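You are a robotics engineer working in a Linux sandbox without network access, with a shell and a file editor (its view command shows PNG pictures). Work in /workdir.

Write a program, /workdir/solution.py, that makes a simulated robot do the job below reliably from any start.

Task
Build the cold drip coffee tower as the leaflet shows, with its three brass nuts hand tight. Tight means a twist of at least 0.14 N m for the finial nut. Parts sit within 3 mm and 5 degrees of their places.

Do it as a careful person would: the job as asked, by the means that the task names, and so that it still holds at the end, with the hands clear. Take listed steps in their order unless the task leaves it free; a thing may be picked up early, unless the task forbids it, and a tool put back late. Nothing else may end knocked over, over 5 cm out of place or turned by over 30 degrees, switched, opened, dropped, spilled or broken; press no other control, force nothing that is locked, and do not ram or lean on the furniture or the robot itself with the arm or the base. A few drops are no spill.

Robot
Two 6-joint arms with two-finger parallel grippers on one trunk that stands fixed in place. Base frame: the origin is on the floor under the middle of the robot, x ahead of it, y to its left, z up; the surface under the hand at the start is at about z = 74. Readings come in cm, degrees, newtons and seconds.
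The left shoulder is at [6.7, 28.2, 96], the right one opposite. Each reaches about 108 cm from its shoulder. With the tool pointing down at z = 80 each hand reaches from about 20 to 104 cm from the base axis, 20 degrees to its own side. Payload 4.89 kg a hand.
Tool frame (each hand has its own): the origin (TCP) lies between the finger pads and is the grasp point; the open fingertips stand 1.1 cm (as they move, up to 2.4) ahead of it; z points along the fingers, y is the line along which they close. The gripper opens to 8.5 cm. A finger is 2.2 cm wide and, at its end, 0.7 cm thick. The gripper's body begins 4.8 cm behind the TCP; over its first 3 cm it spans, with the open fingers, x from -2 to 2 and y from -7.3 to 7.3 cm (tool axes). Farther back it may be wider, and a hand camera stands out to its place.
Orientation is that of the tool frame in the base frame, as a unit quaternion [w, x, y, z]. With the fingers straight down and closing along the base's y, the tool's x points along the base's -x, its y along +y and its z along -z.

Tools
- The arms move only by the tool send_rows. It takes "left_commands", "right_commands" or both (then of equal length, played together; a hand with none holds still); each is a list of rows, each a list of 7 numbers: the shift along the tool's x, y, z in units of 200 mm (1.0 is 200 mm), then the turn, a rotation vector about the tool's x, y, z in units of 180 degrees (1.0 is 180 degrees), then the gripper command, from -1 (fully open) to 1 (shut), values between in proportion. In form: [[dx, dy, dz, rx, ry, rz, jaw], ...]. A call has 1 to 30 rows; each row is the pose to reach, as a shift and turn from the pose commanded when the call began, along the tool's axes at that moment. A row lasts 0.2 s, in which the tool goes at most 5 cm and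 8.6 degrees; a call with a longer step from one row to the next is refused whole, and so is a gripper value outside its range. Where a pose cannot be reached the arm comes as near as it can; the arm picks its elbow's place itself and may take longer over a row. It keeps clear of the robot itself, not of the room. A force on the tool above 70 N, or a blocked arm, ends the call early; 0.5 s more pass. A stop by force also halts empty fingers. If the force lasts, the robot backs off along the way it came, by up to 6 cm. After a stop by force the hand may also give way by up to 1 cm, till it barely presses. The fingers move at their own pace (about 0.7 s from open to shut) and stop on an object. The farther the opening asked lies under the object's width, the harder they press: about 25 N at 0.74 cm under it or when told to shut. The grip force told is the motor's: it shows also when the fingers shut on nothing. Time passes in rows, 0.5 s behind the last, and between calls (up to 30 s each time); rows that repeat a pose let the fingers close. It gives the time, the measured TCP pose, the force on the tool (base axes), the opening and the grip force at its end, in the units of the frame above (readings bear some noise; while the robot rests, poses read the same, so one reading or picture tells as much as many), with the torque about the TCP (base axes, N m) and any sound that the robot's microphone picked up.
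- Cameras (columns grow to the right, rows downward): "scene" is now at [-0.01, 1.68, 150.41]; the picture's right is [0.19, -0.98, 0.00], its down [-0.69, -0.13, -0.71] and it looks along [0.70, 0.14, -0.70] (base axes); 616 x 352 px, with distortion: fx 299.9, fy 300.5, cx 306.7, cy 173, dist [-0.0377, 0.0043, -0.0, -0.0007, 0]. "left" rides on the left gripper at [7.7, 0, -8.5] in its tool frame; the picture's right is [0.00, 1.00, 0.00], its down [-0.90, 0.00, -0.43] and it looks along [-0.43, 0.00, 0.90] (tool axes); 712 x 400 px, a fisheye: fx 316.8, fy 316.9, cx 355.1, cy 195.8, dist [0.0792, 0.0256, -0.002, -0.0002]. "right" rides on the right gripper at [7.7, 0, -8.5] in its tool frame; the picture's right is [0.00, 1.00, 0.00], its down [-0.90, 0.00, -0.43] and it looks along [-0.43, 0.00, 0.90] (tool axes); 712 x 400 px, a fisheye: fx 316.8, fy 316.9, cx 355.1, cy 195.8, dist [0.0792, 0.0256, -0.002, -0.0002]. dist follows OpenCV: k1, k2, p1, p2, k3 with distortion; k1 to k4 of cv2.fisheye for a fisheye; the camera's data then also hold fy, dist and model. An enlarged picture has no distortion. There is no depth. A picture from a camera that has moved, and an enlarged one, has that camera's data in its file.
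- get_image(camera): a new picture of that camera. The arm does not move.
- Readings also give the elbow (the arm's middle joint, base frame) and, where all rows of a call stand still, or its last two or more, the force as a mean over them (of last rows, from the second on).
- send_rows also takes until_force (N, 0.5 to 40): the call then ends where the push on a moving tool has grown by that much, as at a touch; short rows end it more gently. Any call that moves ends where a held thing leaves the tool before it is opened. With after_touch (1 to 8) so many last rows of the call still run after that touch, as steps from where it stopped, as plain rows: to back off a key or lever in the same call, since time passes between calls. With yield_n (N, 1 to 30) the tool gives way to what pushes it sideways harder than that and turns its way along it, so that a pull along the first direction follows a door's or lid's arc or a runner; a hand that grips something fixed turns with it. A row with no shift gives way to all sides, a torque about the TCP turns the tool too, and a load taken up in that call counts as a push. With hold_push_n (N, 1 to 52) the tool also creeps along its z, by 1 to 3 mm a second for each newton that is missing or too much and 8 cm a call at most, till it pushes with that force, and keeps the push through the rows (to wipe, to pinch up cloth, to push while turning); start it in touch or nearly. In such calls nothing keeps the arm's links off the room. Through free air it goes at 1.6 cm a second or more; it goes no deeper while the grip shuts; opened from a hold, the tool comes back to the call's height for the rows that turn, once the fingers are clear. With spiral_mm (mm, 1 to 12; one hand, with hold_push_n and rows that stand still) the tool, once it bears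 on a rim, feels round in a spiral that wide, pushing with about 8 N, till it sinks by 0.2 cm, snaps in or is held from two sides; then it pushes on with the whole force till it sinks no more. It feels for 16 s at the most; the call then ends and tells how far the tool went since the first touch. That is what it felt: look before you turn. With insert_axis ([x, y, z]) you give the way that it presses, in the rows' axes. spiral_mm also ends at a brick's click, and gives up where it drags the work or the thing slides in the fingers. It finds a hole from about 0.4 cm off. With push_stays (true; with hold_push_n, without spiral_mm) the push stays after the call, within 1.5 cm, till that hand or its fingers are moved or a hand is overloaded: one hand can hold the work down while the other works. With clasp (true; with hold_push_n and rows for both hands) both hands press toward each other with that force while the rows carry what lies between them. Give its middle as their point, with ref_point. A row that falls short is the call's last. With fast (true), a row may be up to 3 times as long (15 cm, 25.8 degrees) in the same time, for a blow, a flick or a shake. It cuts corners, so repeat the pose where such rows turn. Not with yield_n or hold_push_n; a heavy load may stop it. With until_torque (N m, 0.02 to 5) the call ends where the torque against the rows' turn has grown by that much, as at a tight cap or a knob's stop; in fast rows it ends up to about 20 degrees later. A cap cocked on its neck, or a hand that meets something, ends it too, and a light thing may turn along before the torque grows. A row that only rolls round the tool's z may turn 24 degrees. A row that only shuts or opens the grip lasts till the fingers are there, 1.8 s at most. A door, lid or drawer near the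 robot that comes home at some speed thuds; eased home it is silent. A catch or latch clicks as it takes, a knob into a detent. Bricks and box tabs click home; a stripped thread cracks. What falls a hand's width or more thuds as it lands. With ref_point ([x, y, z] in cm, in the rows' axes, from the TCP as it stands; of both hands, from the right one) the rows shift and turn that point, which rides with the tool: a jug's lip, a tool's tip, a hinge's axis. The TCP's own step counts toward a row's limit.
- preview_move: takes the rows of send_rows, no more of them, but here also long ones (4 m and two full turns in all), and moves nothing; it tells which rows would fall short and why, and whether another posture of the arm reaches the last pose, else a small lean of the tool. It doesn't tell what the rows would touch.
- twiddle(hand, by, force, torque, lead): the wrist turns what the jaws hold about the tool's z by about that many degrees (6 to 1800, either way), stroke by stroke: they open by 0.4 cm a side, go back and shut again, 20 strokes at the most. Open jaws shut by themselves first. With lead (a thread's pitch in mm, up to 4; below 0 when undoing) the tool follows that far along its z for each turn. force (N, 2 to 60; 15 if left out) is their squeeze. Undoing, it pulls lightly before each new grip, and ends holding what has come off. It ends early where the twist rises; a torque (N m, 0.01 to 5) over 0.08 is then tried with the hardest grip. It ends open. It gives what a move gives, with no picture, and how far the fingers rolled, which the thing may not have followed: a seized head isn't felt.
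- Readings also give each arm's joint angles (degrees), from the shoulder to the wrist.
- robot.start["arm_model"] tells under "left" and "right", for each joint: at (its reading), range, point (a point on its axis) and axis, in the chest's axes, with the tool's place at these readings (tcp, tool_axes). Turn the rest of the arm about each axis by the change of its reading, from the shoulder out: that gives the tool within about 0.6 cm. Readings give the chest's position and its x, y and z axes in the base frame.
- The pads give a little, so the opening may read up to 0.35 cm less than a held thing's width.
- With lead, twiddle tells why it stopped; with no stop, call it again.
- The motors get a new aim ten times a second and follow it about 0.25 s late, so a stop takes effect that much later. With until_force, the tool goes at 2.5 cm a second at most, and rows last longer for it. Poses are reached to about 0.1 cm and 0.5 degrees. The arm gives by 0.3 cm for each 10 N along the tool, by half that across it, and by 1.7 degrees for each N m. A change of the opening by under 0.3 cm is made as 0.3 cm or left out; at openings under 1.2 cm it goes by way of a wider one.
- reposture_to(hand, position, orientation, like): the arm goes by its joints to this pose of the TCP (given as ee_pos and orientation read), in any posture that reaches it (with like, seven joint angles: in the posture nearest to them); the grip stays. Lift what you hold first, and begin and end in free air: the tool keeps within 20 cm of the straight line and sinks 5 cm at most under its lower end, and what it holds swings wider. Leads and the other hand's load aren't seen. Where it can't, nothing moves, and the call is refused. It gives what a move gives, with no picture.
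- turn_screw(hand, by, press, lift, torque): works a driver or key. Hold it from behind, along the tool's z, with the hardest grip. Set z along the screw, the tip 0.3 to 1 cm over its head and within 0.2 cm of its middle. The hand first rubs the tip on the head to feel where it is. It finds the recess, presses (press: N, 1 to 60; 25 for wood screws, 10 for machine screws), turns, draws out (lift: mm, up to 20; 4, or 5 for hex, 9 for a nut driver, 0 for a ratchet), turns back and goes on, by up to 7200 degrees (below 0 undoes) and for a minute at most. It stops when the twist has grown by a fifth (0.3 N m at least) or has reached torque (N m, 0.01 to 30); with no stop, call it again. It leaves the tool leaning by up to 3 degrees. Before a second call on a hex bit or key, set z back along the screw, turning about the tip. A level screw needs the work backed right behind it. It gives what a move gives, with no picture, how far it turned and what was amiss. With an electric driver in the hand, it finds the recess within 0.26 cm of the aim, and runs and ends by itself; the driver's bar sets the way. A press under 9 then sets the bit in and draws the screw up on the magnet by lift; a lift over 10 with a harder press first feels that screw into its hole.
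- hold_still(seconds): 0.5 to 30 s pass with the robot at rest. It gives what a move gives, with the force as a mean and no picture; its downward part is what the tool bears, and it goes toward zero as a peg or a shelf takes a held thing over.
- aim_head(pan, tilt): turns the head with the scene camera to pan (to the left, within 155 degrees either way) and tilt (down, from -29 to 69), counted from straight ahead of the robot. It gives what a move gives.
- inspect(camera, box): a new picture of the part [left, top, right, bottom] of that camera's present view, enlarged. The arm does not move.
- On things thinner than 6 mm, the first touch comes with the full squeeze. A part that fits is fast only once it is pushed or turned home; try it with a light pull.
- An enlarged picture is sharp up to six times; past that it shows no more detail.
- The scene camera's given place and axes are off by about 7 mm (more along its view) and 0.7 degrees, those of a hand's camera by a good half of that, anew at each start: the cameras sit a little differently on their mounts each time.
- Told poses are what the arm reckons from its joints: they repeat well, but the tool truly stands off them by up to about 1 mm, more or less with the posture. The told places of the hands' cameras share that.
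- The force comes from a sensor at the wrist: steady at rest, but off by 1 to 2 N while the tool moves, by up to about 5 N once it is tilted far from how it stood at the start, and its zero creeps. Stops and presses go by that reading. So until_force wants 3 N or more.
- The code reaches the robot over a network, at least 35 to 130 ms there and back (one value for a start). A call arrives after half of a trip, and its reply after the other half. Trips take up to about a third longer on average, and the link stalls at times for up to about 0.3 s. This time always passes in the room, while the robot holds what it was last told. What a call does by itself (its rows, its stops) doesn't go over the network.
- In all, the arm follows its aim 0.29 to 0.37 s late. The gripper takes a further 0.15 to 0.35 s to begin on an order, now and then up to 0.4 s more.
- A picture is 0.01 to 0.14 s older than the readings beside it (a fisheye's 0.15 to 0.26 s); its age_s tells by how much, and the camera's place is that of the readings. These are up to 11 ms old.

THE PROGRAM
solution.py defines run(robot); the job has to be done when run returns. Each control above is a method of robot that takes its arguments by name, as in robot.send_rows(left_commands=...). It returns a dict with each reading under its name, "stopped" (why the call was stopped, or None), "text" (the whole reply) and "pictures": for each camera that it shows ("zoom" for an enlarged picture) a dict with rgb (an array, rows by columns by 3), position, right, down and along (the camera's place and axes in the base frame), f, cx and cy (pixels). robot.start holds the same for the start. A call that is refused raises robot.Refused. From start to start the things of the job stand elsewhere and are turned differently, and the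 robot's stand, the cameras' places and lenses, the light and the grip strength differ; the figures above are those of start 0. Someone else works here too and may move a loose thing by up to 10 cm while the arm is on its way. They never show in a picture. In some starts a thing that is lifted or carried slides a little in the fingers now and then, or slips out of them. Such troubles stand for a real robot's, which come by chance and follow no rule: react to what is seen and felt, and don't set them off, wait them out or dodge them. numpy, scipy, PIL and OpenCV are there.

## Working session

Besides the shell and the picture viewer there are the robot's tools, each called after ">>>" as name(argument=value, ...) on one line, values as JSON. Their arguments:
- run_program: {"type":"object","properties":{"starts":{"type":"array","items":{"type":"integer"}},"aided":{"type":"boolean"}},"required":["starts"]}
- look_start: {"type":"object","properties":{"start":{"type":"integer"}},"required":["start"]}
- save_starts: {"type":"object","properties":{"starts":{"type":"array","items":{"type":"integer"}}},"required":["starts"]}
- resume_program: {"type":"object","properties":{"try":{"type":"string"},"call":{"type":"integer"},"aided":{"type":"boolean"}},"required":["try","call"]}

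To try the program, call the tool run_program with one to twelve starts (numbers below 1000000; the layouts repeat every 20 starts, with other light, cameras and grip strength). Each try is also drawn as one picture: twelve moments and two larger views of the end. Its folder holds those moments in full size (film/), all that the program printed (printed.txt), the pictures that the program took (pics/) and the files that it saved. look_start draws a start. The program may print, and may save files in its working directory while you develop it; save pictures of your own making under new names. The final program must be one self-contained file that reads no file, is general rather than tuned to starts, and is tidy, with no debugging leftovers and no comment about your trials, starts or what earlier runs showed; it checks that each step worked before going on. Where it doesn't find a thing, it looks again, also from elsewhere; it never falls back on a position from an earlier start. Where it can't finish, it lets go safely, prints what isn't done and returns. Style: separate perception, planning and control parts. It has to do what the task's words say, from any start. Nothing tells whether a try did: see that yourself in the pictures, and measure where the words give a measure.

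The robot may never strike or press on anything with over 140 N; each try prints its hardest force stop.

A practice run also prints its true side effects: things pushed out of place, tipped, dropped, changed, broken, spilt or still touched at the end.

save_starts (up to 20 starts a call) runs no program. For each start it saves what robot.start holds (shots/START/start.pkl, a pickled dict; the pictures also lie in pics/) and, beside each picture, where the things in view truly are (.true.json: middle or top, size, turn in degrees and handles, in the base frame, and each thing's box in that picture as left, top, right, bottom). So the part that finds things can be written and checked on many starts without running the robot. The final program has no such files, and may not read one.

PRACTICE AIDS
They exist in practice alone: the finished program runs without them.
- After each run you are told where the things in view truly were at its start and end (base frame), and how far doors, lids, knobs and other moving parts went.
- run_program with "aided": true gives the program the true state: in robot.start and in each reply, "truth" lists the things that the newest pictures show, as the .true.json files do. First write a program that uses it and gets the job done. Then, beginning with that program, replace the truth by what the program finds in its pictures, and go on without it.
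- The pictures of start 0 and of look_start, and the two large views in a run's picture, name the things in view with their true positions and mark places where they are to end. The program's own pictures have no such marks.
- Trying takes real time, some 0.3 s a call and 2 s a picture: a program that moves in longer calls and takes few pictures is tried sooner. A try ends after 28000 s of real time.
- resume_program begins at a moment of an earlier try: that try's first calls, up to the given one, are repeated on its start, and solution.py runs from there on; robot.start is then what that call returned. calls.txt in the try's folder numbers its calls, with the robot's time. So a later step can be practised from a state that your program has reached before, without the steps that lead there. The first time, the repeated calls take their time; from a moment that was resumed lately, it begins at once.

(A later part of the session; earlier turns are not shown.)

View /tmp/m.png

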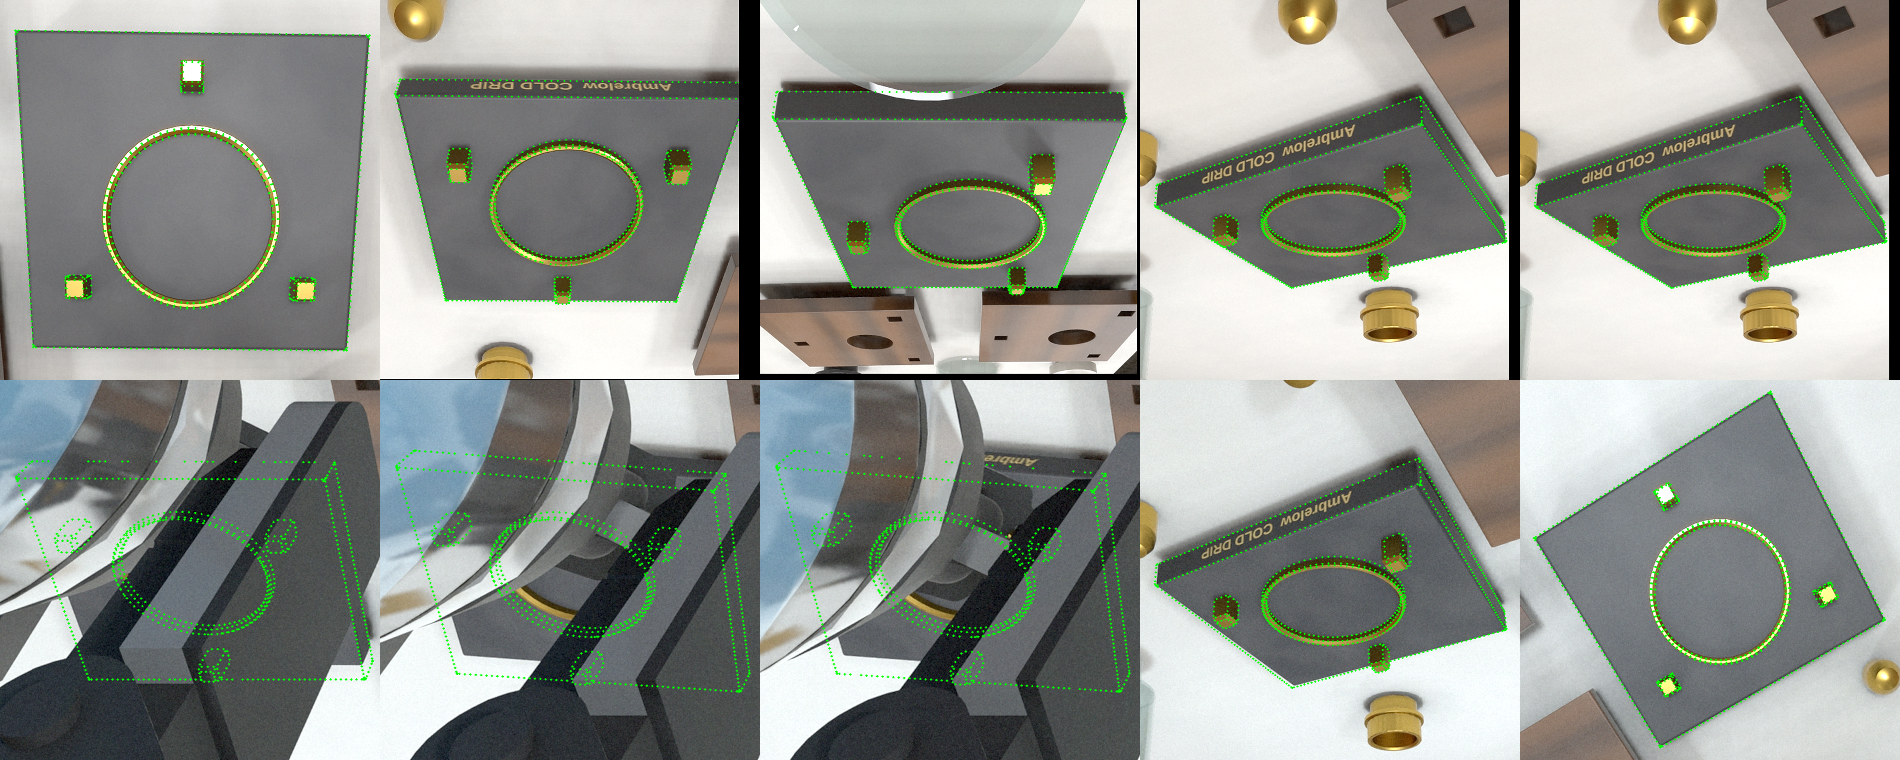

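```bash
cd /workdir; cat dev/src/60_hand.py; cat dev/src/65_scout.py
```

```text
# ======================================================================================
# Control
# ======================================================================================

ROW_UNITS = np.repeat([20.0, 180.0], 3)
ROWS_A_CALL = 30
TOUCH = 4.0


def paced(tools, stride):
    """Poses for rows along a way: they start and end softly and shift by the stride at most."""
    steps = np.array([step_values(inverse(a) @ b) for a, b in zip(tools, tools[1:])])
    lengths = np.maximum(np.linalg.norm(steps[:, :3], axis=1) / stride, np.linalg.norm(steps[:, 3:], axis=1) / 7)
    marks = np.r_[0, np.cumsum(lengths + 1e-6)]
    if marks[-1] < 0.01:
        return [tools[-1]]
    pace = np.arange(1, math.ceil(marks[-1]) + 4)
    pace = np.minimum(np.minimum(pace, pace[::-1]), 4)
    places = np.interp(np.cumsum(pace) / pace.sum() * marks[-1], marks, np.arange(len(tools)))
    firsts = np.minimum(places.astype(int), len(tools) - 2)
    return [between(tools[first], tools[first + 1], place - first) for first, place in zip(firsts, places)]


class Hand:
    """One arm's moves, its gripper and its camera.

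    While the hand holds a thing, move is the move under way and hold is the thing's pose in the tool's frame.
    """

    def __init__(self, robot, name):
        self.robot, self.name, self.reply = robot, name, robot.start
        self.opening, self.move, self.hold = WIDE_OPEN, None, None
        self.lens, self.mount = robot.start["pictures"][name], np.eye(4)
        self.camera = inverse(self.tool) @ camera_pose(self.lens)

    def reading(self, what):
        return np.array(self.reply[f"{self.name}_{what}"], float)

    @property
    def tool(self):
        pose = shift(*self.reading("ee_pos"))
        pose[:3, :3] = Rotation.from_quat(np.roll(self.reading("orientation"), -1)).as_matrix()
        return pose

    @property
    def width(self):
        return float(self.reading("width"))

    def send(self, tools, **options):
        """Plays a row for each tool pose; returns why that was stopped, or None."""
        jaw, origin = float(np.clip(1 - 2 * self.opening / WIDE_OPEN, -1, 1)), self.tool
        for first in range(0, len(tools), ROWS_A_CALL):
            some = tools[first:first + ROWS_A_CALL]
            rows = [[*map(float, step_values(inverse(origin) @ tool) / ROW_UNITS), jaw] for tool in some]
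            self.reply, origin = self.robot.send_rows(**{f"{self.name}_commands": rows}, **options), some[-1]
            if self.reply["stopped"]:
                break
        if self.move:
            self.check_hold()
        return self.reply["stopped"]

    def check_hold(self):
        """Lets the held thing's pose ride along, and raises a setback if it has slipped out."""
        thing, grasp = self.move.thing, self.move.grasp
        thing.pose = self.tool @ self.hold
        if self.width < grasp.width - grasp.slack - 0.2:
            self.move = None
            raise Setback(f"the {thing.kind} slipped out of the fingers", thing)

    def follow(self, legs, stride):
        """Goes through free air along legs of tool poses, and comes to rest."""
        tools = [tool for leg in legs for tool in paced(leg, stride)]
        stop = self.send(tools + tools[-1:] * 2)
        if stop and self.move:
            self.send([self.tool] * 3)
        if stop:
            raise Setback(stop)

    def glide(self, *goals, stride=1.5):
        """Goes straight to one goal after the other."""
        self.follow(list(zip((self.tool, *goals), goals)), stride)

    def feel(self, goal, stride):
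        """Goes straight toward a goal, but no farther than to a touch; returns why it stopped."""
        count = math.ceil(max(np.linalg.norm(place_of(goal - self.tool)) / stride, 1))
        return self.send([between(self.tool, goal, share) for share in np.linspace(0, 1, count + 1)[1:]] + [goal],
                         until_force=TOUCH)

    def roll(self, angles, **options):
        """Turns the tool about its axis through these angles, clockwise for a nut; returns why it stopped."""
        return self.send(self.tool @ turns(2, np.array(angles, float)), **options)

    def twist(self, torque):
        """Gives a nut a short turn and opens; tells whether the twist rose to the torque."""
        self.reply = self.robot.twiddle(hand=self.name, by=90, lead=10 * THREAD_PITCH, torque=torque)
        self.opening = self.width
        return "torque" in (self.reply["stopped"] or "")

    def grip(self, opening):
        self.opening = min(opening, WIDE_OPEN)
        self.send([self.tool])

    def zoom(self, box):
        picture = self.robot.inspect(camera=self.name, box=[int(side) for side in box])["pictures"]["zoom"]
        return View(picture, self.tool, self.width, self.mount)

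    def look(self, points):
        """An enlarged picture that takes in these points."""
        lens = self.lens
        x, y, z = carry(inverse(self.tool @ self.mount @ self.camera), points).T
        angle = np.arctan2(np.hypot(x, y), z)
        bent = angle * np.polyval([*lens["dist"][::-1], 1], angle ** 2)
        pixels = lens["f"] * bent[:, None] * unit(np.c_[x, y]) + (lens["cx"], lens["cy"])
        size = np.array(lens["rgb"].shape[1::-1])
        low, high = np.clip(pixels.min(0) - 8, 0, size - 20), np.clip(pixels.max(0) + 8, 20, size)
        return self.zoom([*low, *high])


class Hands:
    """Both hands, and their ways through the room. One works while the other waits at home."""

    def __init__(self, robot, room):
        self.named, self.room = {name: Hand(robot, name) for name in HANDS}, room

    def __iter__(self):
        return iter(self.named.values())

    def way(self, hand, goal):
        """Legs that take a hand, and the thing that it holds, to a pose."""
        if not self.room.things:
            return [self.room.arms[hand.name].sweep(hand.tool, goal)]
        held = [hand.move.thing] if hand.move else []
        load = carry(inverse(hand.tool), held[0].outline(80)) if held else None
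        room, opening = self.room.imagined(held), max(hand.opening, hand.width)
        for plan in (room.route, room.detour):
            legs = plan(hand.name, hand.tool, goal, opening, load)
            if legs is not None:
                return legs
        raise Setback(f"the {hand.name} arm finds no free way")

    def travel(self, hand, goal):
        hand.follow(self.way(hand, goal), 4.0)

    def send_home(self, hand):
        if apart(hand.tool, HOMES[hand.name]) > 2:
            self.travel(hand, HOMES[hand.name])

    def turn_to(self, name):
        """The hand of this name, with the other one out of its way."""
        self.send_home(self.named[HANDS[name == "left"]])
        return self.named[name]

    def reach(self, name, goal):
        hand = self.turn_to(name)
        self.travel(hand, goal)
        return hand


# Each station is a hand, the y of its camera and its yaw.
SURVEYS = (
    (("left", 58, -90), ("left", 42, 90), ("left", 22, 90),
     ("right", 0, -90), ("right", -20, -90), ("right", -38, 90)),
    (("right", -46, -90), ("right", -28, 90), ("right", -8, 90),
     ("left", 12, -90), ("left", 32, -90), ("left", 52, 90)),
)
# The share of a thing's edges that a close picture has to show: the foot is dark and the glass is faint.
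SEEN, CLEARLY_SEEN, GLIMPSED = 0.48, 0.8, 0.22
# From above, these look much the same any way up.
EASILY_MISTAKEN = ("nut", "funnel", "filter holder", "filter disc", "spreader", "valve", "lid")
FAINTLY_SEEN = {"foot": GLIMPSED, "water glass": 0.3}


class Scout:
    """Takes the hands' cameras round, and keeps the model of the room true to what they show."""

    def __init__(self, hands, room):
        self.hands, self.room = hands, room

    def post(self, name, tool):
        """Brings a hand to a pose, with its fingers out of the picture."""
        hand = self.hands.reach(name, tool)
        hand.grip(WIDE_OPEN)
        return hand

    def survey(self, stations):
        """Pictures of the whole table, each with the hand that took it."""
        pictures = []
        for name, y, yaw in stations:
            tool = shift(83, y, 116) @ pointing_down(yaw, -12) @ shift(*-CAMERA_PLACE)
            if not self.room.things or self.room.is_free(name, tool):
                hand = self.post(name, tool)
                pictures.append((hand, hand.zoom([155, 0, 555, 240])))
        return pictures

    def calibrate(self, foot):
        """Finds how each camera sits on its mount, from views of the foot; tells whether that worked."""
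        for name in HANDS[::-1]:
            near, far = (self.room.outlooks(name, carry(foot.pose, 2 * UP[None]), distance) for distance in (28, 42))
            tools = diverse(near, 3) + diverse(far[::-1], 2)
            views = [self.hands.reach(name, tool).look(foot.outline()) for tool in tools]
            mount, seen = camera_mount(views, foot, (1.5, 1.0, 0.6, 0.4, 0.25, 0.15, 0.1, 0.07))
            if seen.score < 0.45:
                return False
            self.hands.named[name].mount, foot.pose = mount, seen.pose
        return True

    def take_stock(self):
        """Finds every part, looking again from elsewhere while one is missing."""
        pictures, calibrated, missing = [], False, ["foot"]
        for stations in SURVEYS * 2:
            pictures = (pictures if calibrated else []) + self.survey(stations)
            views = [view for _, view in pictures]
            if not calibrated:
                large = large_things(views, slack=0.9)
                self.room.furnish(large, TableMap(views, large))
                calibrated = any(self.calibrate(foot) for foot in self.room.of_kind("foot"))
            if calibrated:
                for hand, view in pictures:
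                    view.remount(hand.mount)
                things = large_things(views)
                things += small_things(views, things)
                self.room.furnish(things, TableMap(views, things))
                missing = Counter(LARGE_STOCK + SMALL_STOCK) - Counter(thing.kind for thing in things)
                if not missing:
                    return
        raise Mishap("can't find the " + " and the ".join(missing))

    def screens_round(self, thing):
        return screens_of(other for other in self.room.things
                          if other is not thing and apart(other.pose, thing.pose) < 14)

    def confirm(self, view, thing, within):
        """Whether a picture shows a thing near its pose; if so, notes where exactly it stands."""
        screens = self.screens_round(thing)
        seen = standing(view, thing, within, screens)
        if thing.kind in EASILY_MISTAKEN and not thing.built_in and seen.score < CLEARLY_SEEN:
            other = tumbled(view, thing, screens)
            seen = other if other.score > seen.score + 0.08 else seen
        found = seen.score > FAINTLY_SEEN.get(thing.kind, SEEN)
        if found:
            thing.pose = seen.pose
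        return found

    def views_round(self, name, points, distance, count, screens=NO_SCREENS):
        """Pictures of some points by one hand, from one side after another."""
        for tool in diverse(self.room.outlooks(name, points, distance, screens), count):
            yield self.post(name, tool).look(points)

    def nearer_first(self, pose):
        return sorted(HANDS, key=lambda name: apart(self.room.arms[name].base, pose))

    def close_ups(self, thing, count):
        """Pictures of a thing from near by, or from farther off where the hands have no room."""
        screens, rounds = self.screens_round(thing), itertools.product((24, 36), self.nearer_first(thing.pose))
        views = (view for distance, name in rounds
                 for view in self.views_round(name, thing.outline(), distance, 2, screens))
        return itertools.islice(views, count)

    def confirm_from_elsewhere(self, thing, within, count=4):
        return any(self.confirm(view, thing, within) for view in self.close_ups(thing, count))

    def skew_of(self, column):
        """By how much a column of the tower is seen to stand out of square with the foot."""
        screens = self.screens_round(column)
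        for name, tool in self.room.corner_outlooks(column, screens)[:3]:
            seen = standing(self.post(name, tool).look(column.outline()), column, 0.35, screens)
            if seen.score > SEEN:
                return (yaw_of(seen.pose) - yaw_of(self.room.foot.pose) + 45) % 90 - 45
        print(f"The {column.kind} doesn't show well enough to tell whether it stands square.")
        return 0.0

    def searches(self, last, perches):
        """Rounds of pictures, each with its area: under a last known pose, round the foot, and the whole table."""
        feet = [thing.pose for thing in self.room.things if thing.kind == "foot"]
        spots = [(np.r_[last[:2, 3], perch[2, 3]], 13, 32) for perch in perches[:1]]
        for place, radius, distance in spots + [(np.r_[pose[:2, 3], TABLE_Z], 20, 40) for pose in (last, *feet)]:
            views = []
            for name in self.nearer_first(shift(*place)):
                views += self.views_round(name, place + ring(radius, 0), distance, 3)
                yield views, (place[:2] - 22, place[:2] + 22)
        for stations in SURVEYS:
            yield [view for _, view in self.survey(stations)], WORK_AREA

    def find_again(self, thing, perches):
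        """Looks for a thing that was moved or has fallen, and checks each likely place from near by."""
        others = [other for other in self.room.things if other is not thing]
        self.room.things, checked = others, []
        for views, area in self.searches(thing.pose, perches):
            likely = (guess for guess in strayed(views, thing.kind, others, self.room.table, area, perches)
                      if not any(alike(guess.pose, pose, 0.4, 6) for pose in checked))
            for guess in itertools.islice(likely, 3):
                checked.append(guess.pose)
                thing.pose, thing.leans, self.room.things = guess.pose, guess.leans, others + [thing]
                if self.confirm_from_elsewhere(thing, 1.0, 2) and not is_known(thing, others):
                    self.room.table.revise(views, others, thing)
                    self.room.extend_to(thing)
                    return
                self.room.things = others
        raise Mishap(f"the {thing.kind} can't be found")
```

```bash
cd /workdir; cat dev/src/45_room.py; grep -l "would meet the other arm" runs/*/debug.txt | head -50
```

```text
HOMES = {"left": shift(45, 50, 110) @ pointing_down(), "right": shift(45, -50, 110) @ pointing_down()}
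CEILING = TABLE_Z + 60
BLOCKED = 1e6


class Room:
    """All that an arm has to keep clear of, and the tool poses at which picking or placing has failed."""

    def __init__(self, arms):
        self.arms, self.things, self.table, self.back, self.failures = arms, [], None, None, []
        self.ys = np.arange(-80.0, 100.0)

    def furnish(self, things, table):
        self.things = [part for thing in things for part in parts_of(thing)]
        self.table, self.back = table, np.full(len(self.ys), 98.0)
        for thing in things:
            self.extend_to(thing)

    def extend_to(self, thing):
        """Behind the farthest parts stands the leaflet; that side counts as a slope."""
        x, y, _ = thing.outline().T
        aside = np.maximum(np.maximum(y.min() - self.ys, self.ys - y.max()) - 6, 0)
        self.back = np.maximum(self.back, x.max() + 2.5 - aside)

    def of_kind(self, kind, built_in=False):
        return [thing for thing in self.things if thing.kind == kind and thing.built_in == built_in]

    @property
    def foot(self):
        return next(thing for thing in self.things if thing.kind == "foot")

    def tower(self):
        return [thing for thing in self.things if thing.built_in or thing.kind == "foot"]

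    def move_tower(self, pose):
        """Notes that the foot stands in this pose now, with all that is built on it."""
        change = pose @ inverse(self.foot.pose)
        for thing in self.tower():
            thing.pose = change @ thing.pose

    def loose_parts(self):
        return [thing for thing in self.things if not thing.built_in and thing.kind not in ("foot", "rack")]

    def imagined(self, without=(), added=()):
        room = copy.copy(self)
        room.things = [thing for thing in self.things if thing not in without] + list(added)
        return room

    def gaps(self, hand, tools, opening, carried=None, target=None):
        """The free room round each sphere of an arm, its hand and the points that it carries."""
        arm, other = self.arms[hand], HANDS[hand == "left"]
        local = hand_spheres(opening)
        if carried is not None:
            local = np.r_[local, np.c_[carried, np.full(len(carried), 0.1)]]
        links = arm.link_points(arm.angles(tools))
        points = np.concatenate([carry(tools, local[:, :3]), links], -2)
        radii = np.r_[local[:, 3], np.full(links.shape[-2], Arm.RADIUS)]
        x, y, z = np.moveaxis(points - UP * TABLE_Z, -1, 0)
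        gaps = np.minimum(z, 0.87 * (np.interp(y, self.ys, self.back) + 0.55 * z - x))
        gaps = np.minimum(gaps, self.table.gaps(points))
        for centre in self.arms[other].link_points(self.arms[other].angles(HOMES[other]))[4::2]:
            gaps = np.minimum(gaps, np.linalg.norm(points - centre, axis=-1) - Arm.RADIUS - 4)
        for thing in self.things:
            bulk = math.hypot(radius_of(thing.kind), height_of(thing.kind) / 2)
            near = np.linalg.norm(points - thing.middle, axis=-1) < bulk + radii + 4
            if near.any():
                doubt = 0 if thing.built_in or thing is target else 0.3
                gaps[near] = np.minimum(gaps[near], thing.gaps(points[near]) - doubt)
        return gaps - radii

    def effort(self, hand, tools, opening, target=None):
        """A cost for each row of tool poses; infinite if one is out of reach or touches something."""
        angles = self.arms[hand].angles(tools)
        possible = self.arms[hand].allows(angles).all(-1)
        costs = np.full(possible.shape, np.inf)
        if possible.any():
            gaps = self.gaps(hand, tools[possible], opening, target=target).min(1)
            heading, _, elbow, _, swing, roll = np.moveaxis(np.abs(angles[possible]).max(1), -1, 0)
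            strain = (heading / 60) ** 2 + (swing / 45) ** 2 + (roll / 170) ** 2
            strain += np.maximum(35 - angles[possible][..., 2].min(1), 0) / 10
            tight = (np.maximum(1.6 - gaps, 0) ** 2).sum(1) * 0.4
            costs[possible] = np.where(gaps.min(1) > 0.08, strain + tight, np.inf)
        return costs + 4 * sum(alike(tools[:, 0], failure) for failure in self.failures)

    def route(self, hand, start, goal, opening, carried=None):
        """Legs of tool poses, plumb and level by turns, that lead from start to goal; None if all are blocked.

        A load is carried low, and an empty hand passes above the loose parts.
        """
        arm, ends = self.arms[hand], (start[2, 3], goal[2, 3])
        heights = np.unique(np.r_[np.arange(min(ends), CEILING, 2.0), ends])
        grid, (first, last) = arm.at_heights(arm.sweep(start, goal), heights), np.searchsorted(heights, ends)
        grid[0, first], grid[-1, last] = start, goal
        gaps = self.gaps(hand, grid, opening, carried)
        least = np.minimum(np.minimum(gaps[0, first], gaps[-1, last]), 0.1) - 0.05
        nearness = np.where((gaps > least).all(-1), 3 * (np.maximum(2.5 - gaps, 0) ** 2).sum(-1), BLOCKED)
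        above = heights - TABLE_Z
        habit = 0.5 * np.maximum(14 - above, 0) if carried is None else 0.15 * above
        across = cumulative_trapezoid(1 + 3 * nearness + habit, axis=0, initial=0)
        upward = cumulative_trapezoid(1 + nearness, heights / 2, axis=1, initial=0)
        # The way is level at one height up to some step, and at a second height from there on.
        k, a, b = np.ix_(*(range(size) for size in (len(grid), len(heights), len(heights))))
        costs = (abs(upward[0, a] - upward[0, first]) + across[k, a] + abs(upward[k, b] - upward[k, a])
                 + across[-1, b] - across[k, b] + abs(upward[-1, last] - upward[-1, b])
                 + 3 * (a != first) + 6 * (a != b) + 3 * (b != last) + 1e-4 * k)
        if not costs.min() < BLOCKED / 100:
            return None
        k, a, b = np.unravel_index(costs.argmin(), costs.shape)
        corners = [(0, first), (0, a), (k, a), (k, b), (len(grid) - 1, b), (len(grid) - 1, last)]
        return [grid[from_to(here[0], there[0]), from_to(here[1], there[1])]
                for here, there in zip(corners, corners[1:]) if here != there]

    def detour(self, hand, start, goal, opening, carried=None):
        """A route by way of a free pose near the start, near the goal or at home; None if there is none."""
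        stops = [shift(*aside) @ end @ shift(z=-back) for back, reach in ((7, 0), (15, 0), (0, 8), (7, 15))
                 for aside in np.unique(ring(reach, 0, 6), axis=0) for end in (start, goal)]
        for stop in stops + [HOMES[hand]]:
            if self.arms[hand].reaches(stop) and self.gaps(hand, stop[None], opening, carried).min() > 1.0:
                halves = [self.route(hand, *ends, opening, carried) for ends in ((start, stop), (stop, goal))]
                if None not in halves:
                    return halves[0] + halves[1]
        return None

    def outlooks(self, hand, points, distance, screens=NO_SCREENS):
        """Free tool poses from which a hand's camera sees some points past its open fingers."""
        stand_off = turn(y=-12) @ shift(z=-distance) @ turn(y=12) @ shift(*-CAMERA_PLACE)
        tools = np.array([shift(*points.mean(0)) @ pointing_down(yaw, pitch) @ stand_off
                          for pitch in (-12, 8, 28, 45) for yaw in range(0, 360, 30)])
        tools = tools[carry(tools, hand_spheres(WIDE_OPEN)[:, :3])[..., 2].min(1) > TABLE_Z + 12]
        return [tool for tool in tools if self.is_free(hand, tool)
                and hidden(points, place_of(tool @ shift(*CAMERA_PLACE)), screens).mean() < 0.5]

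    def corner_outlooks(self, column, screens):
        """Hands and tool poses that see a column under its shelf; those that face a corner show its turn best."""
        points = carry(column.pose, lattice([-1, 1], [-1, 1], [0, 3, 6]))

        def merit(outlook):
            eye = place_of(outlook[1] @ shift(*CAMERA_PLACE))
            x, y, _ = unit(carry(inverse(column.pose), eye[None])[0])
            return abs(x * y) - 0.3 * hidden(points, eye, screens).mean()

        return sorted(((hand, tool) for hand, distance in itertools.product(HANDS, (24, 32))
                       for tool in self.outlooks(hand, points, distance, screens)), key=merit, reverse=True)

    def is_free(self, hand, tool):
        return self.arms[hand].reaches(tool) and self.gaps(hand, tool[None], WIDE_OPEN).min() > 2.5


def diverse(tools, count):
    """So many of the tool poses, turned as differently as can be."""
    chosen, tools = tools[:1], np.array(tools)
    while len(chosen) < min(count, len(tools)):
        nearness = np.max([np.einsum("nij,ij->n", tools[:, :3, :3], tool[:3, :3]) for tool in chosen], 0)
        chosen.append(tools[nearness.argmin()])
    return chosen
runs/029_start34/debug.txt
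runs/040_start60/debug.txt
runs/042_start69/debug.txt
runs/047_start80/debug.txt
runs/054_start94/debug.txt
```

```bash
cd /workdir; for r in 029_start34 040_start60 042_start69 047_start80 054_start94; do echo "== $r"; grep -n "would meet the other arm" runs/$r/debug.txt | cut -c1-330 | head -6; done; sed -n 20,50p runs/054_start94/debug.txt | cut -c1-300; cat dev/src/40_arm.py
```

```text
== 029_start34
1:   TEXT 30 right hand out of reach, approached as far as the arm can: row 27 (row 27: the arm would meet the other arm; short by 2.6 cm and 0.0 degrees)
3:   TEXT 33 right hand out of reach, approached as far as the arm can: row 1 (row 1: the arm would meet the other arm; short by 0.5 cm and 2.0 degrees)
6:   TEXT 36 right hand out of reach, approached as far as the arm can: row 1 (row 1: the arm would meet the other arm; short by 1.0 cm and 1.0 degrees)
7:   TEXT 37 right hand out of reach, approached as far as the arm can: row 1 (row 1: the arm would meet the other arm; short by 2.5 cm and 0.0 degrees)
9:   TEXT 38 left hand out of reach, approached as far as the arm can: row 1 (row 1: the arm would meet the other arm; short by 0.8 cm and 0.0 degrees)
11:   TEXT 40 right hand out of reach, approached as far as the arm can: row 1 (row 1: the arm would meet the other arm; short by 1.0 cm and 1.0 degrees)
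== 040_start60
1:   TEXT 30 right hand out of reach, approached as far as the arm can: row 26 (row 26: the arm would meet the other arm; short by 1.7 cm and 0.0 degrees)
== 042_start69
306:   TEXT 634 right hand out of reach, approached as far as the arm can: row 20 (row 20: the arm would meet the other arm; short by 0.4 cm and 1.0 degrees)
== 047_start80
1:   TEXT 30 right hand out of reach, approached as far as the arm can: row 26 (row 26: the arm would meet the other arm; short by 0.8 cm and 0.0 degrees)
== 054_start94
1:   TEXT 30 right hand out of reach, approached as far as the arm can: row 27 (row 27: the arm would meet the other arm; short by 2.6 cm and 0.0 degrees)
3:   TEXT 33 right hand out of reach, approached as far as the arm can: row 1 (row 1: the arm would meet the other arm; short by 0.5 cm and 2.0 degrees)
6:   TEXT 36 right hand out of reach, approached as far as the arm can: row 1 (row 1: the arm would meet the other arm; short by 1.0 cm and 1.0 degrees)
7:   TEXT 37 right hand out of reach, approached as far as the arm can: row 1 (row 1: the arm would meet the other arm; short by 2.5 cm and 0.0 degrees)
9:   TEXT 38 left hand out of reach, approached as far as the arm can: row 1 (row 1: the arm would meet the other arm; short by 1.0 cm and 0.0 degrees)
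11:   TEXT 40 right hand out of reach, approached as far as the arm can: row 1 (row 1: the arm would meet the other arm; short by 1.0 cm and 1.0 degrees)
   follow#47 miss [ -0.4  -33.87 -27.21 -37.24  33.7  -89.67]
   mount [39, 44, 48, 52, 55] [-0.62 -0.57 -0.02 -0.68  0.08  0.67] foot [77.43 19.93 74.01] -91.21 score 0.45
stock foot[77. 20.]0.58 rack[ 80. -15.]1.00 shelf[69. 37.]0.59 shelf[86. 38.]0.48 carafe[78. 54.]0.42 funnel[65. 52.]0.47 filter[93. 53.]0.58 filter[ 94. -18.]0.57 barrel[66.  6.]0.36 spread[ 90. -31.]0.29 nut[63. 27.]0.66 nut[68. 14.]0.60 nut[ 60. -12.]0.63 valve[96. 15.]0.61 water [78.  1.]0.31 li
[55 t=121 cpu=38] PARK barrel right pitch 0 from [65.66  5.94 74.  ] to [ 68.8 -21.2  74. ]
   see#60 barrel at [65.85  5.93 74.  ] moved [ 0.19 -0.01 -0.  ] rot [ 0. -0.  0.] score 0.85
   feel#62 free off [-0.01 -0.06  0.07] F [-0.3  0.   0.9] T [-0.02 -0.05 -0.01]
   grip 4.10 -> 5.21 29N F [-0.5 -0.1  0.7]
   carry#65 t=177.1 [66.  6. 86.] [ 69. -21.  86.] [ 69. -21.  83.]
   held#66 barrel slip [-0.02  0.05  0.   -0.01 -0.29  0.01] score 0.72
   feel#68 free off [ 0.01 -0.   -0.03] F [-0.3  0.1 -0.2] T [-0.03 -0.04  0.  ]
   feel#70 touch off [0.03 0.01 2.06] F [-0.1  0.   1.5] T [ 0.02 -0.06  0.  ]
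   proud 0.06 side [0.04 0.  ]
   see#73 barrel at [ 68.86 -21.2   74.  ] moved [ 0.06 -0.   -0.  ] rot [-0. -0. -0.] score 0.86
[73 t=190 cpu=39] PARK nut left pitch 30 from [67.76 13.74 74.  ] to [73.6  -4.4  73.98]
   see#76 nut at [68.   13.06 74.  ] moved [ 0.24 -0.68 -0.  ] rot [ 0. -0. -0.] score 0.96
   feel#78 free off [ 0.03  0.02 -0.01] F [ 0.7 -1.   1.7] T [0.18 0.2  0.04]
   grip 1.10 -> 2.11 28N F [ 1.1 -1.1  1.9]
   carry#81 t=220.4 [71.  4. 81.] [71.  4. 89.] [73. -4. 89.] [73. -4. 81.]
   held#82 nut slip [-0.04 -0.1  -0.01 -0.01  0.12  0.03] score 0.58
   feel#84 free off [-0.02  0.01  0.  ] F [ 0.7 -1.2  1.7] T [0.2  0.24 0.09]
   feel#86 touch off [0.01 0.   2.05] F [ 1.4 -1.6  2.5] T [0.2  0.23 0.1 ]
   proud 0.05 side [ 0.02 -0.  ]
   see#89 nut at [73.62 -4.78 73.98] moved [ 0.02 -0.38  0.  ] rot [ 0. -0. -0.] score 0.96
[89] TOW from [77.38 19.92 74.  ] to [73.38 17.43 74.  ]
   see#91 foot at [77.07 19.64 74.  ] moved [-0.31 -0.28  0.  ] rot [ 0.   -0.    0.86] score 0.60
   feel#93 free off [-0.03 -0.   -0.01] F [0.  0.6 0.2] T [-0.11 -0.01  0.01]
   grip -0.10 -> 0.99 30N F [ 9.3 -0.4  0.3]
   see#98 foot at [73.38 18.01 74.  ] moved [-0.    0.58  0.  ] rot [ 0.   -0.   -1.29] score 0.61
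   see#98 foot at [73.38 18.01 74.  ] moved [-1.22 -0.16  0.  ] rot [ 0.   -0.   -2.92] score 0.61
   see#98 foot at [74.5  17.83 74.  ] moved [-1.3  -1.09  0.  ] rot [-0.  0. -5.] score 0.22
   see#98 foot at [76.06 20.   74.  ] moved [-0.93  0.33  0.  ] rot [-0.    0.   -7.52] score 0.16


# ======================================================================================
# Planning
# ======================================================================================

class Arm:
    """One arm with its elbow up. Its angles are heading, lean, elbow, wrist pitch, swing and roll."""

    UPPER, FORE, OFFSET, WRIST, HAND, RADIUS = 42.5, 39.2, 13.33, 10.0, 24.2, 5.7
    LOW = np.array([-75, -40, 9, -100, -65, -172])
    HIGH = np.array([75, 105, 150, 60, 65, 172])
    STEPS = np.array([1.5, 1.5, 2, 4, 4, 8])

    def __init__(self, start, hand):
        self.inward = -1 if hand == "left" else 1
        shoulder = np.array(start["arm_model"][hand]["point"][0]) @ np.array(start["chest axes"])
        self.base = shift(*(shoulder + start["chest position"]))

    def angles(self, tools):
        """The angles for tool poses; NaN where a pose is out of reach."""
        wrist = place_of(tools) - self.HAND * tools[..., :3, 2] - place_of(self.base)
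        with np.errstate(invalid="ignore"):
            out = np.sqrt(wrist[..., 0] ** 2 + wrist[..., 1] ** 2 - self.OFFSET ** 2)
            heading = np.arctan2(wrist[..., 1], wrist[..., 0]) - np.arctan2(self.inward * self.OFFSET, out)
            local = turns(2, -np.degrees(heading)) @ tools
            pitch = np.arctan2(-local[..., 0, 2], -local[..., 2, 2])
            swing = np.arcsin(np.clip(local[..., 1, 2], -1, 1))
            roll = np.arctan2(-local[..., 1, 0], local[..., 1, 1])
            x, z = out - self.WRIST * np.cos(pitch), wrist[..., 2] + self.WRIST * np.sin(pitch)
            elbow = np.arccos((x * x + z * z - self.UPPER ** 2 - self.FORE ** 2) / (2 * self.UPPER * self.FORE))
            lean = np.arctan2(x, z) - np.arctan2(self.FORE * np.sin(elbow), self.UPPER + self.FORE * np.cos(elbow))
        return np.degrees(np.stack([heading, lean, elbow, pitch, swing, roll], -1))

    def allows(self, angles):
        return ((angles >= self.LOW) & (angles <= self.HIGH)).all(-1)

    def joints(self, angles):
        """The places of the elbow and of the wrist's three joints."""
        heading, lean, elbow, pitch = np.moveaxis(np.radians(angles[..., :4]), -1, 0)
        zero = np.zeros_like(heading)
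        first = self.UPPER * np.stack([np.sin(lean), zero, np.cos(lean)], -1)
        second = first + self.FORE * np.stack([np.sin(lean + elbow), zero, np.cos(lean + elbow)], -1)
        third = second + [0, self.inward * self.OFFSET, 0]
        fourth = third + self.WRIST * np.stack([np.cos(pitch), zero, -np.sin(pitch)], -1)
        return carry(self.base @ turns(2, angles[..., 0]), np.stack([first, second, third, fourth], -2))

    def tools(self, angles):
        poses = (turns(2, angles[..., 0]) @ turns(1, angles[..., 3]) @ turns(0, angles[..., 4])
                 @ turns(2, angles[..., 5]) @ pointing_down())
        poses[..., :3, 3] = self.joints(angles)[..., 3, :] + self.HAND * poses[..., :3, 2]
        return poses

    def reaches(self, tools):
        return self.allows(self.angles(tools))

    def link_points(self, angles):
        """The middles of spheres, all of the links' radius, that fill the forearm and the wrist's housings."""
        elbow, first, second, third = np.moveaxis(self.joints(angles), -2, 0)
        links = ((elbow, first, (0.2, 0.35, 0.5, 0.6, 0.7, 0.8, 0.9)), (first, second, (-0.17, 0.17, 0.55)),
                 (second, third, (-0.22, 0.25, 1)))
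        return np.stack([start + (end - start) * share for start, end, shares in links for share in shares], -2)

    def sweep(self, start, goal):
        """Tool poses, a finger's width apart, along the way on which every joint turns evenly."""
        first, last = self.angles(start), self.angles(goal)
        return self.tools(np.linspace(first, last, int(np.nan_to_num(np.abs(last - first) / self.STEPS).max()) + 2))

    def at_heights(self, tools, heights):
        """Each tool pose at each height, drawn toward the shoulder as far as that takes."""
        poses = np.repeat(tools[:, None], len(heights), 1)
        poses[..., 2, 3] = heights
        far = np.ones(poses.shape[:2], bool)
        for _ in range(60):
            far[far] = ~(self.angles(poses[far])[:, 2] >= self.LOW[2])
            poses[far, :2, 3] += 0.5 * unit((place_of(self.base) - place_of(poses[far]))[:, :2])
        return poses
```

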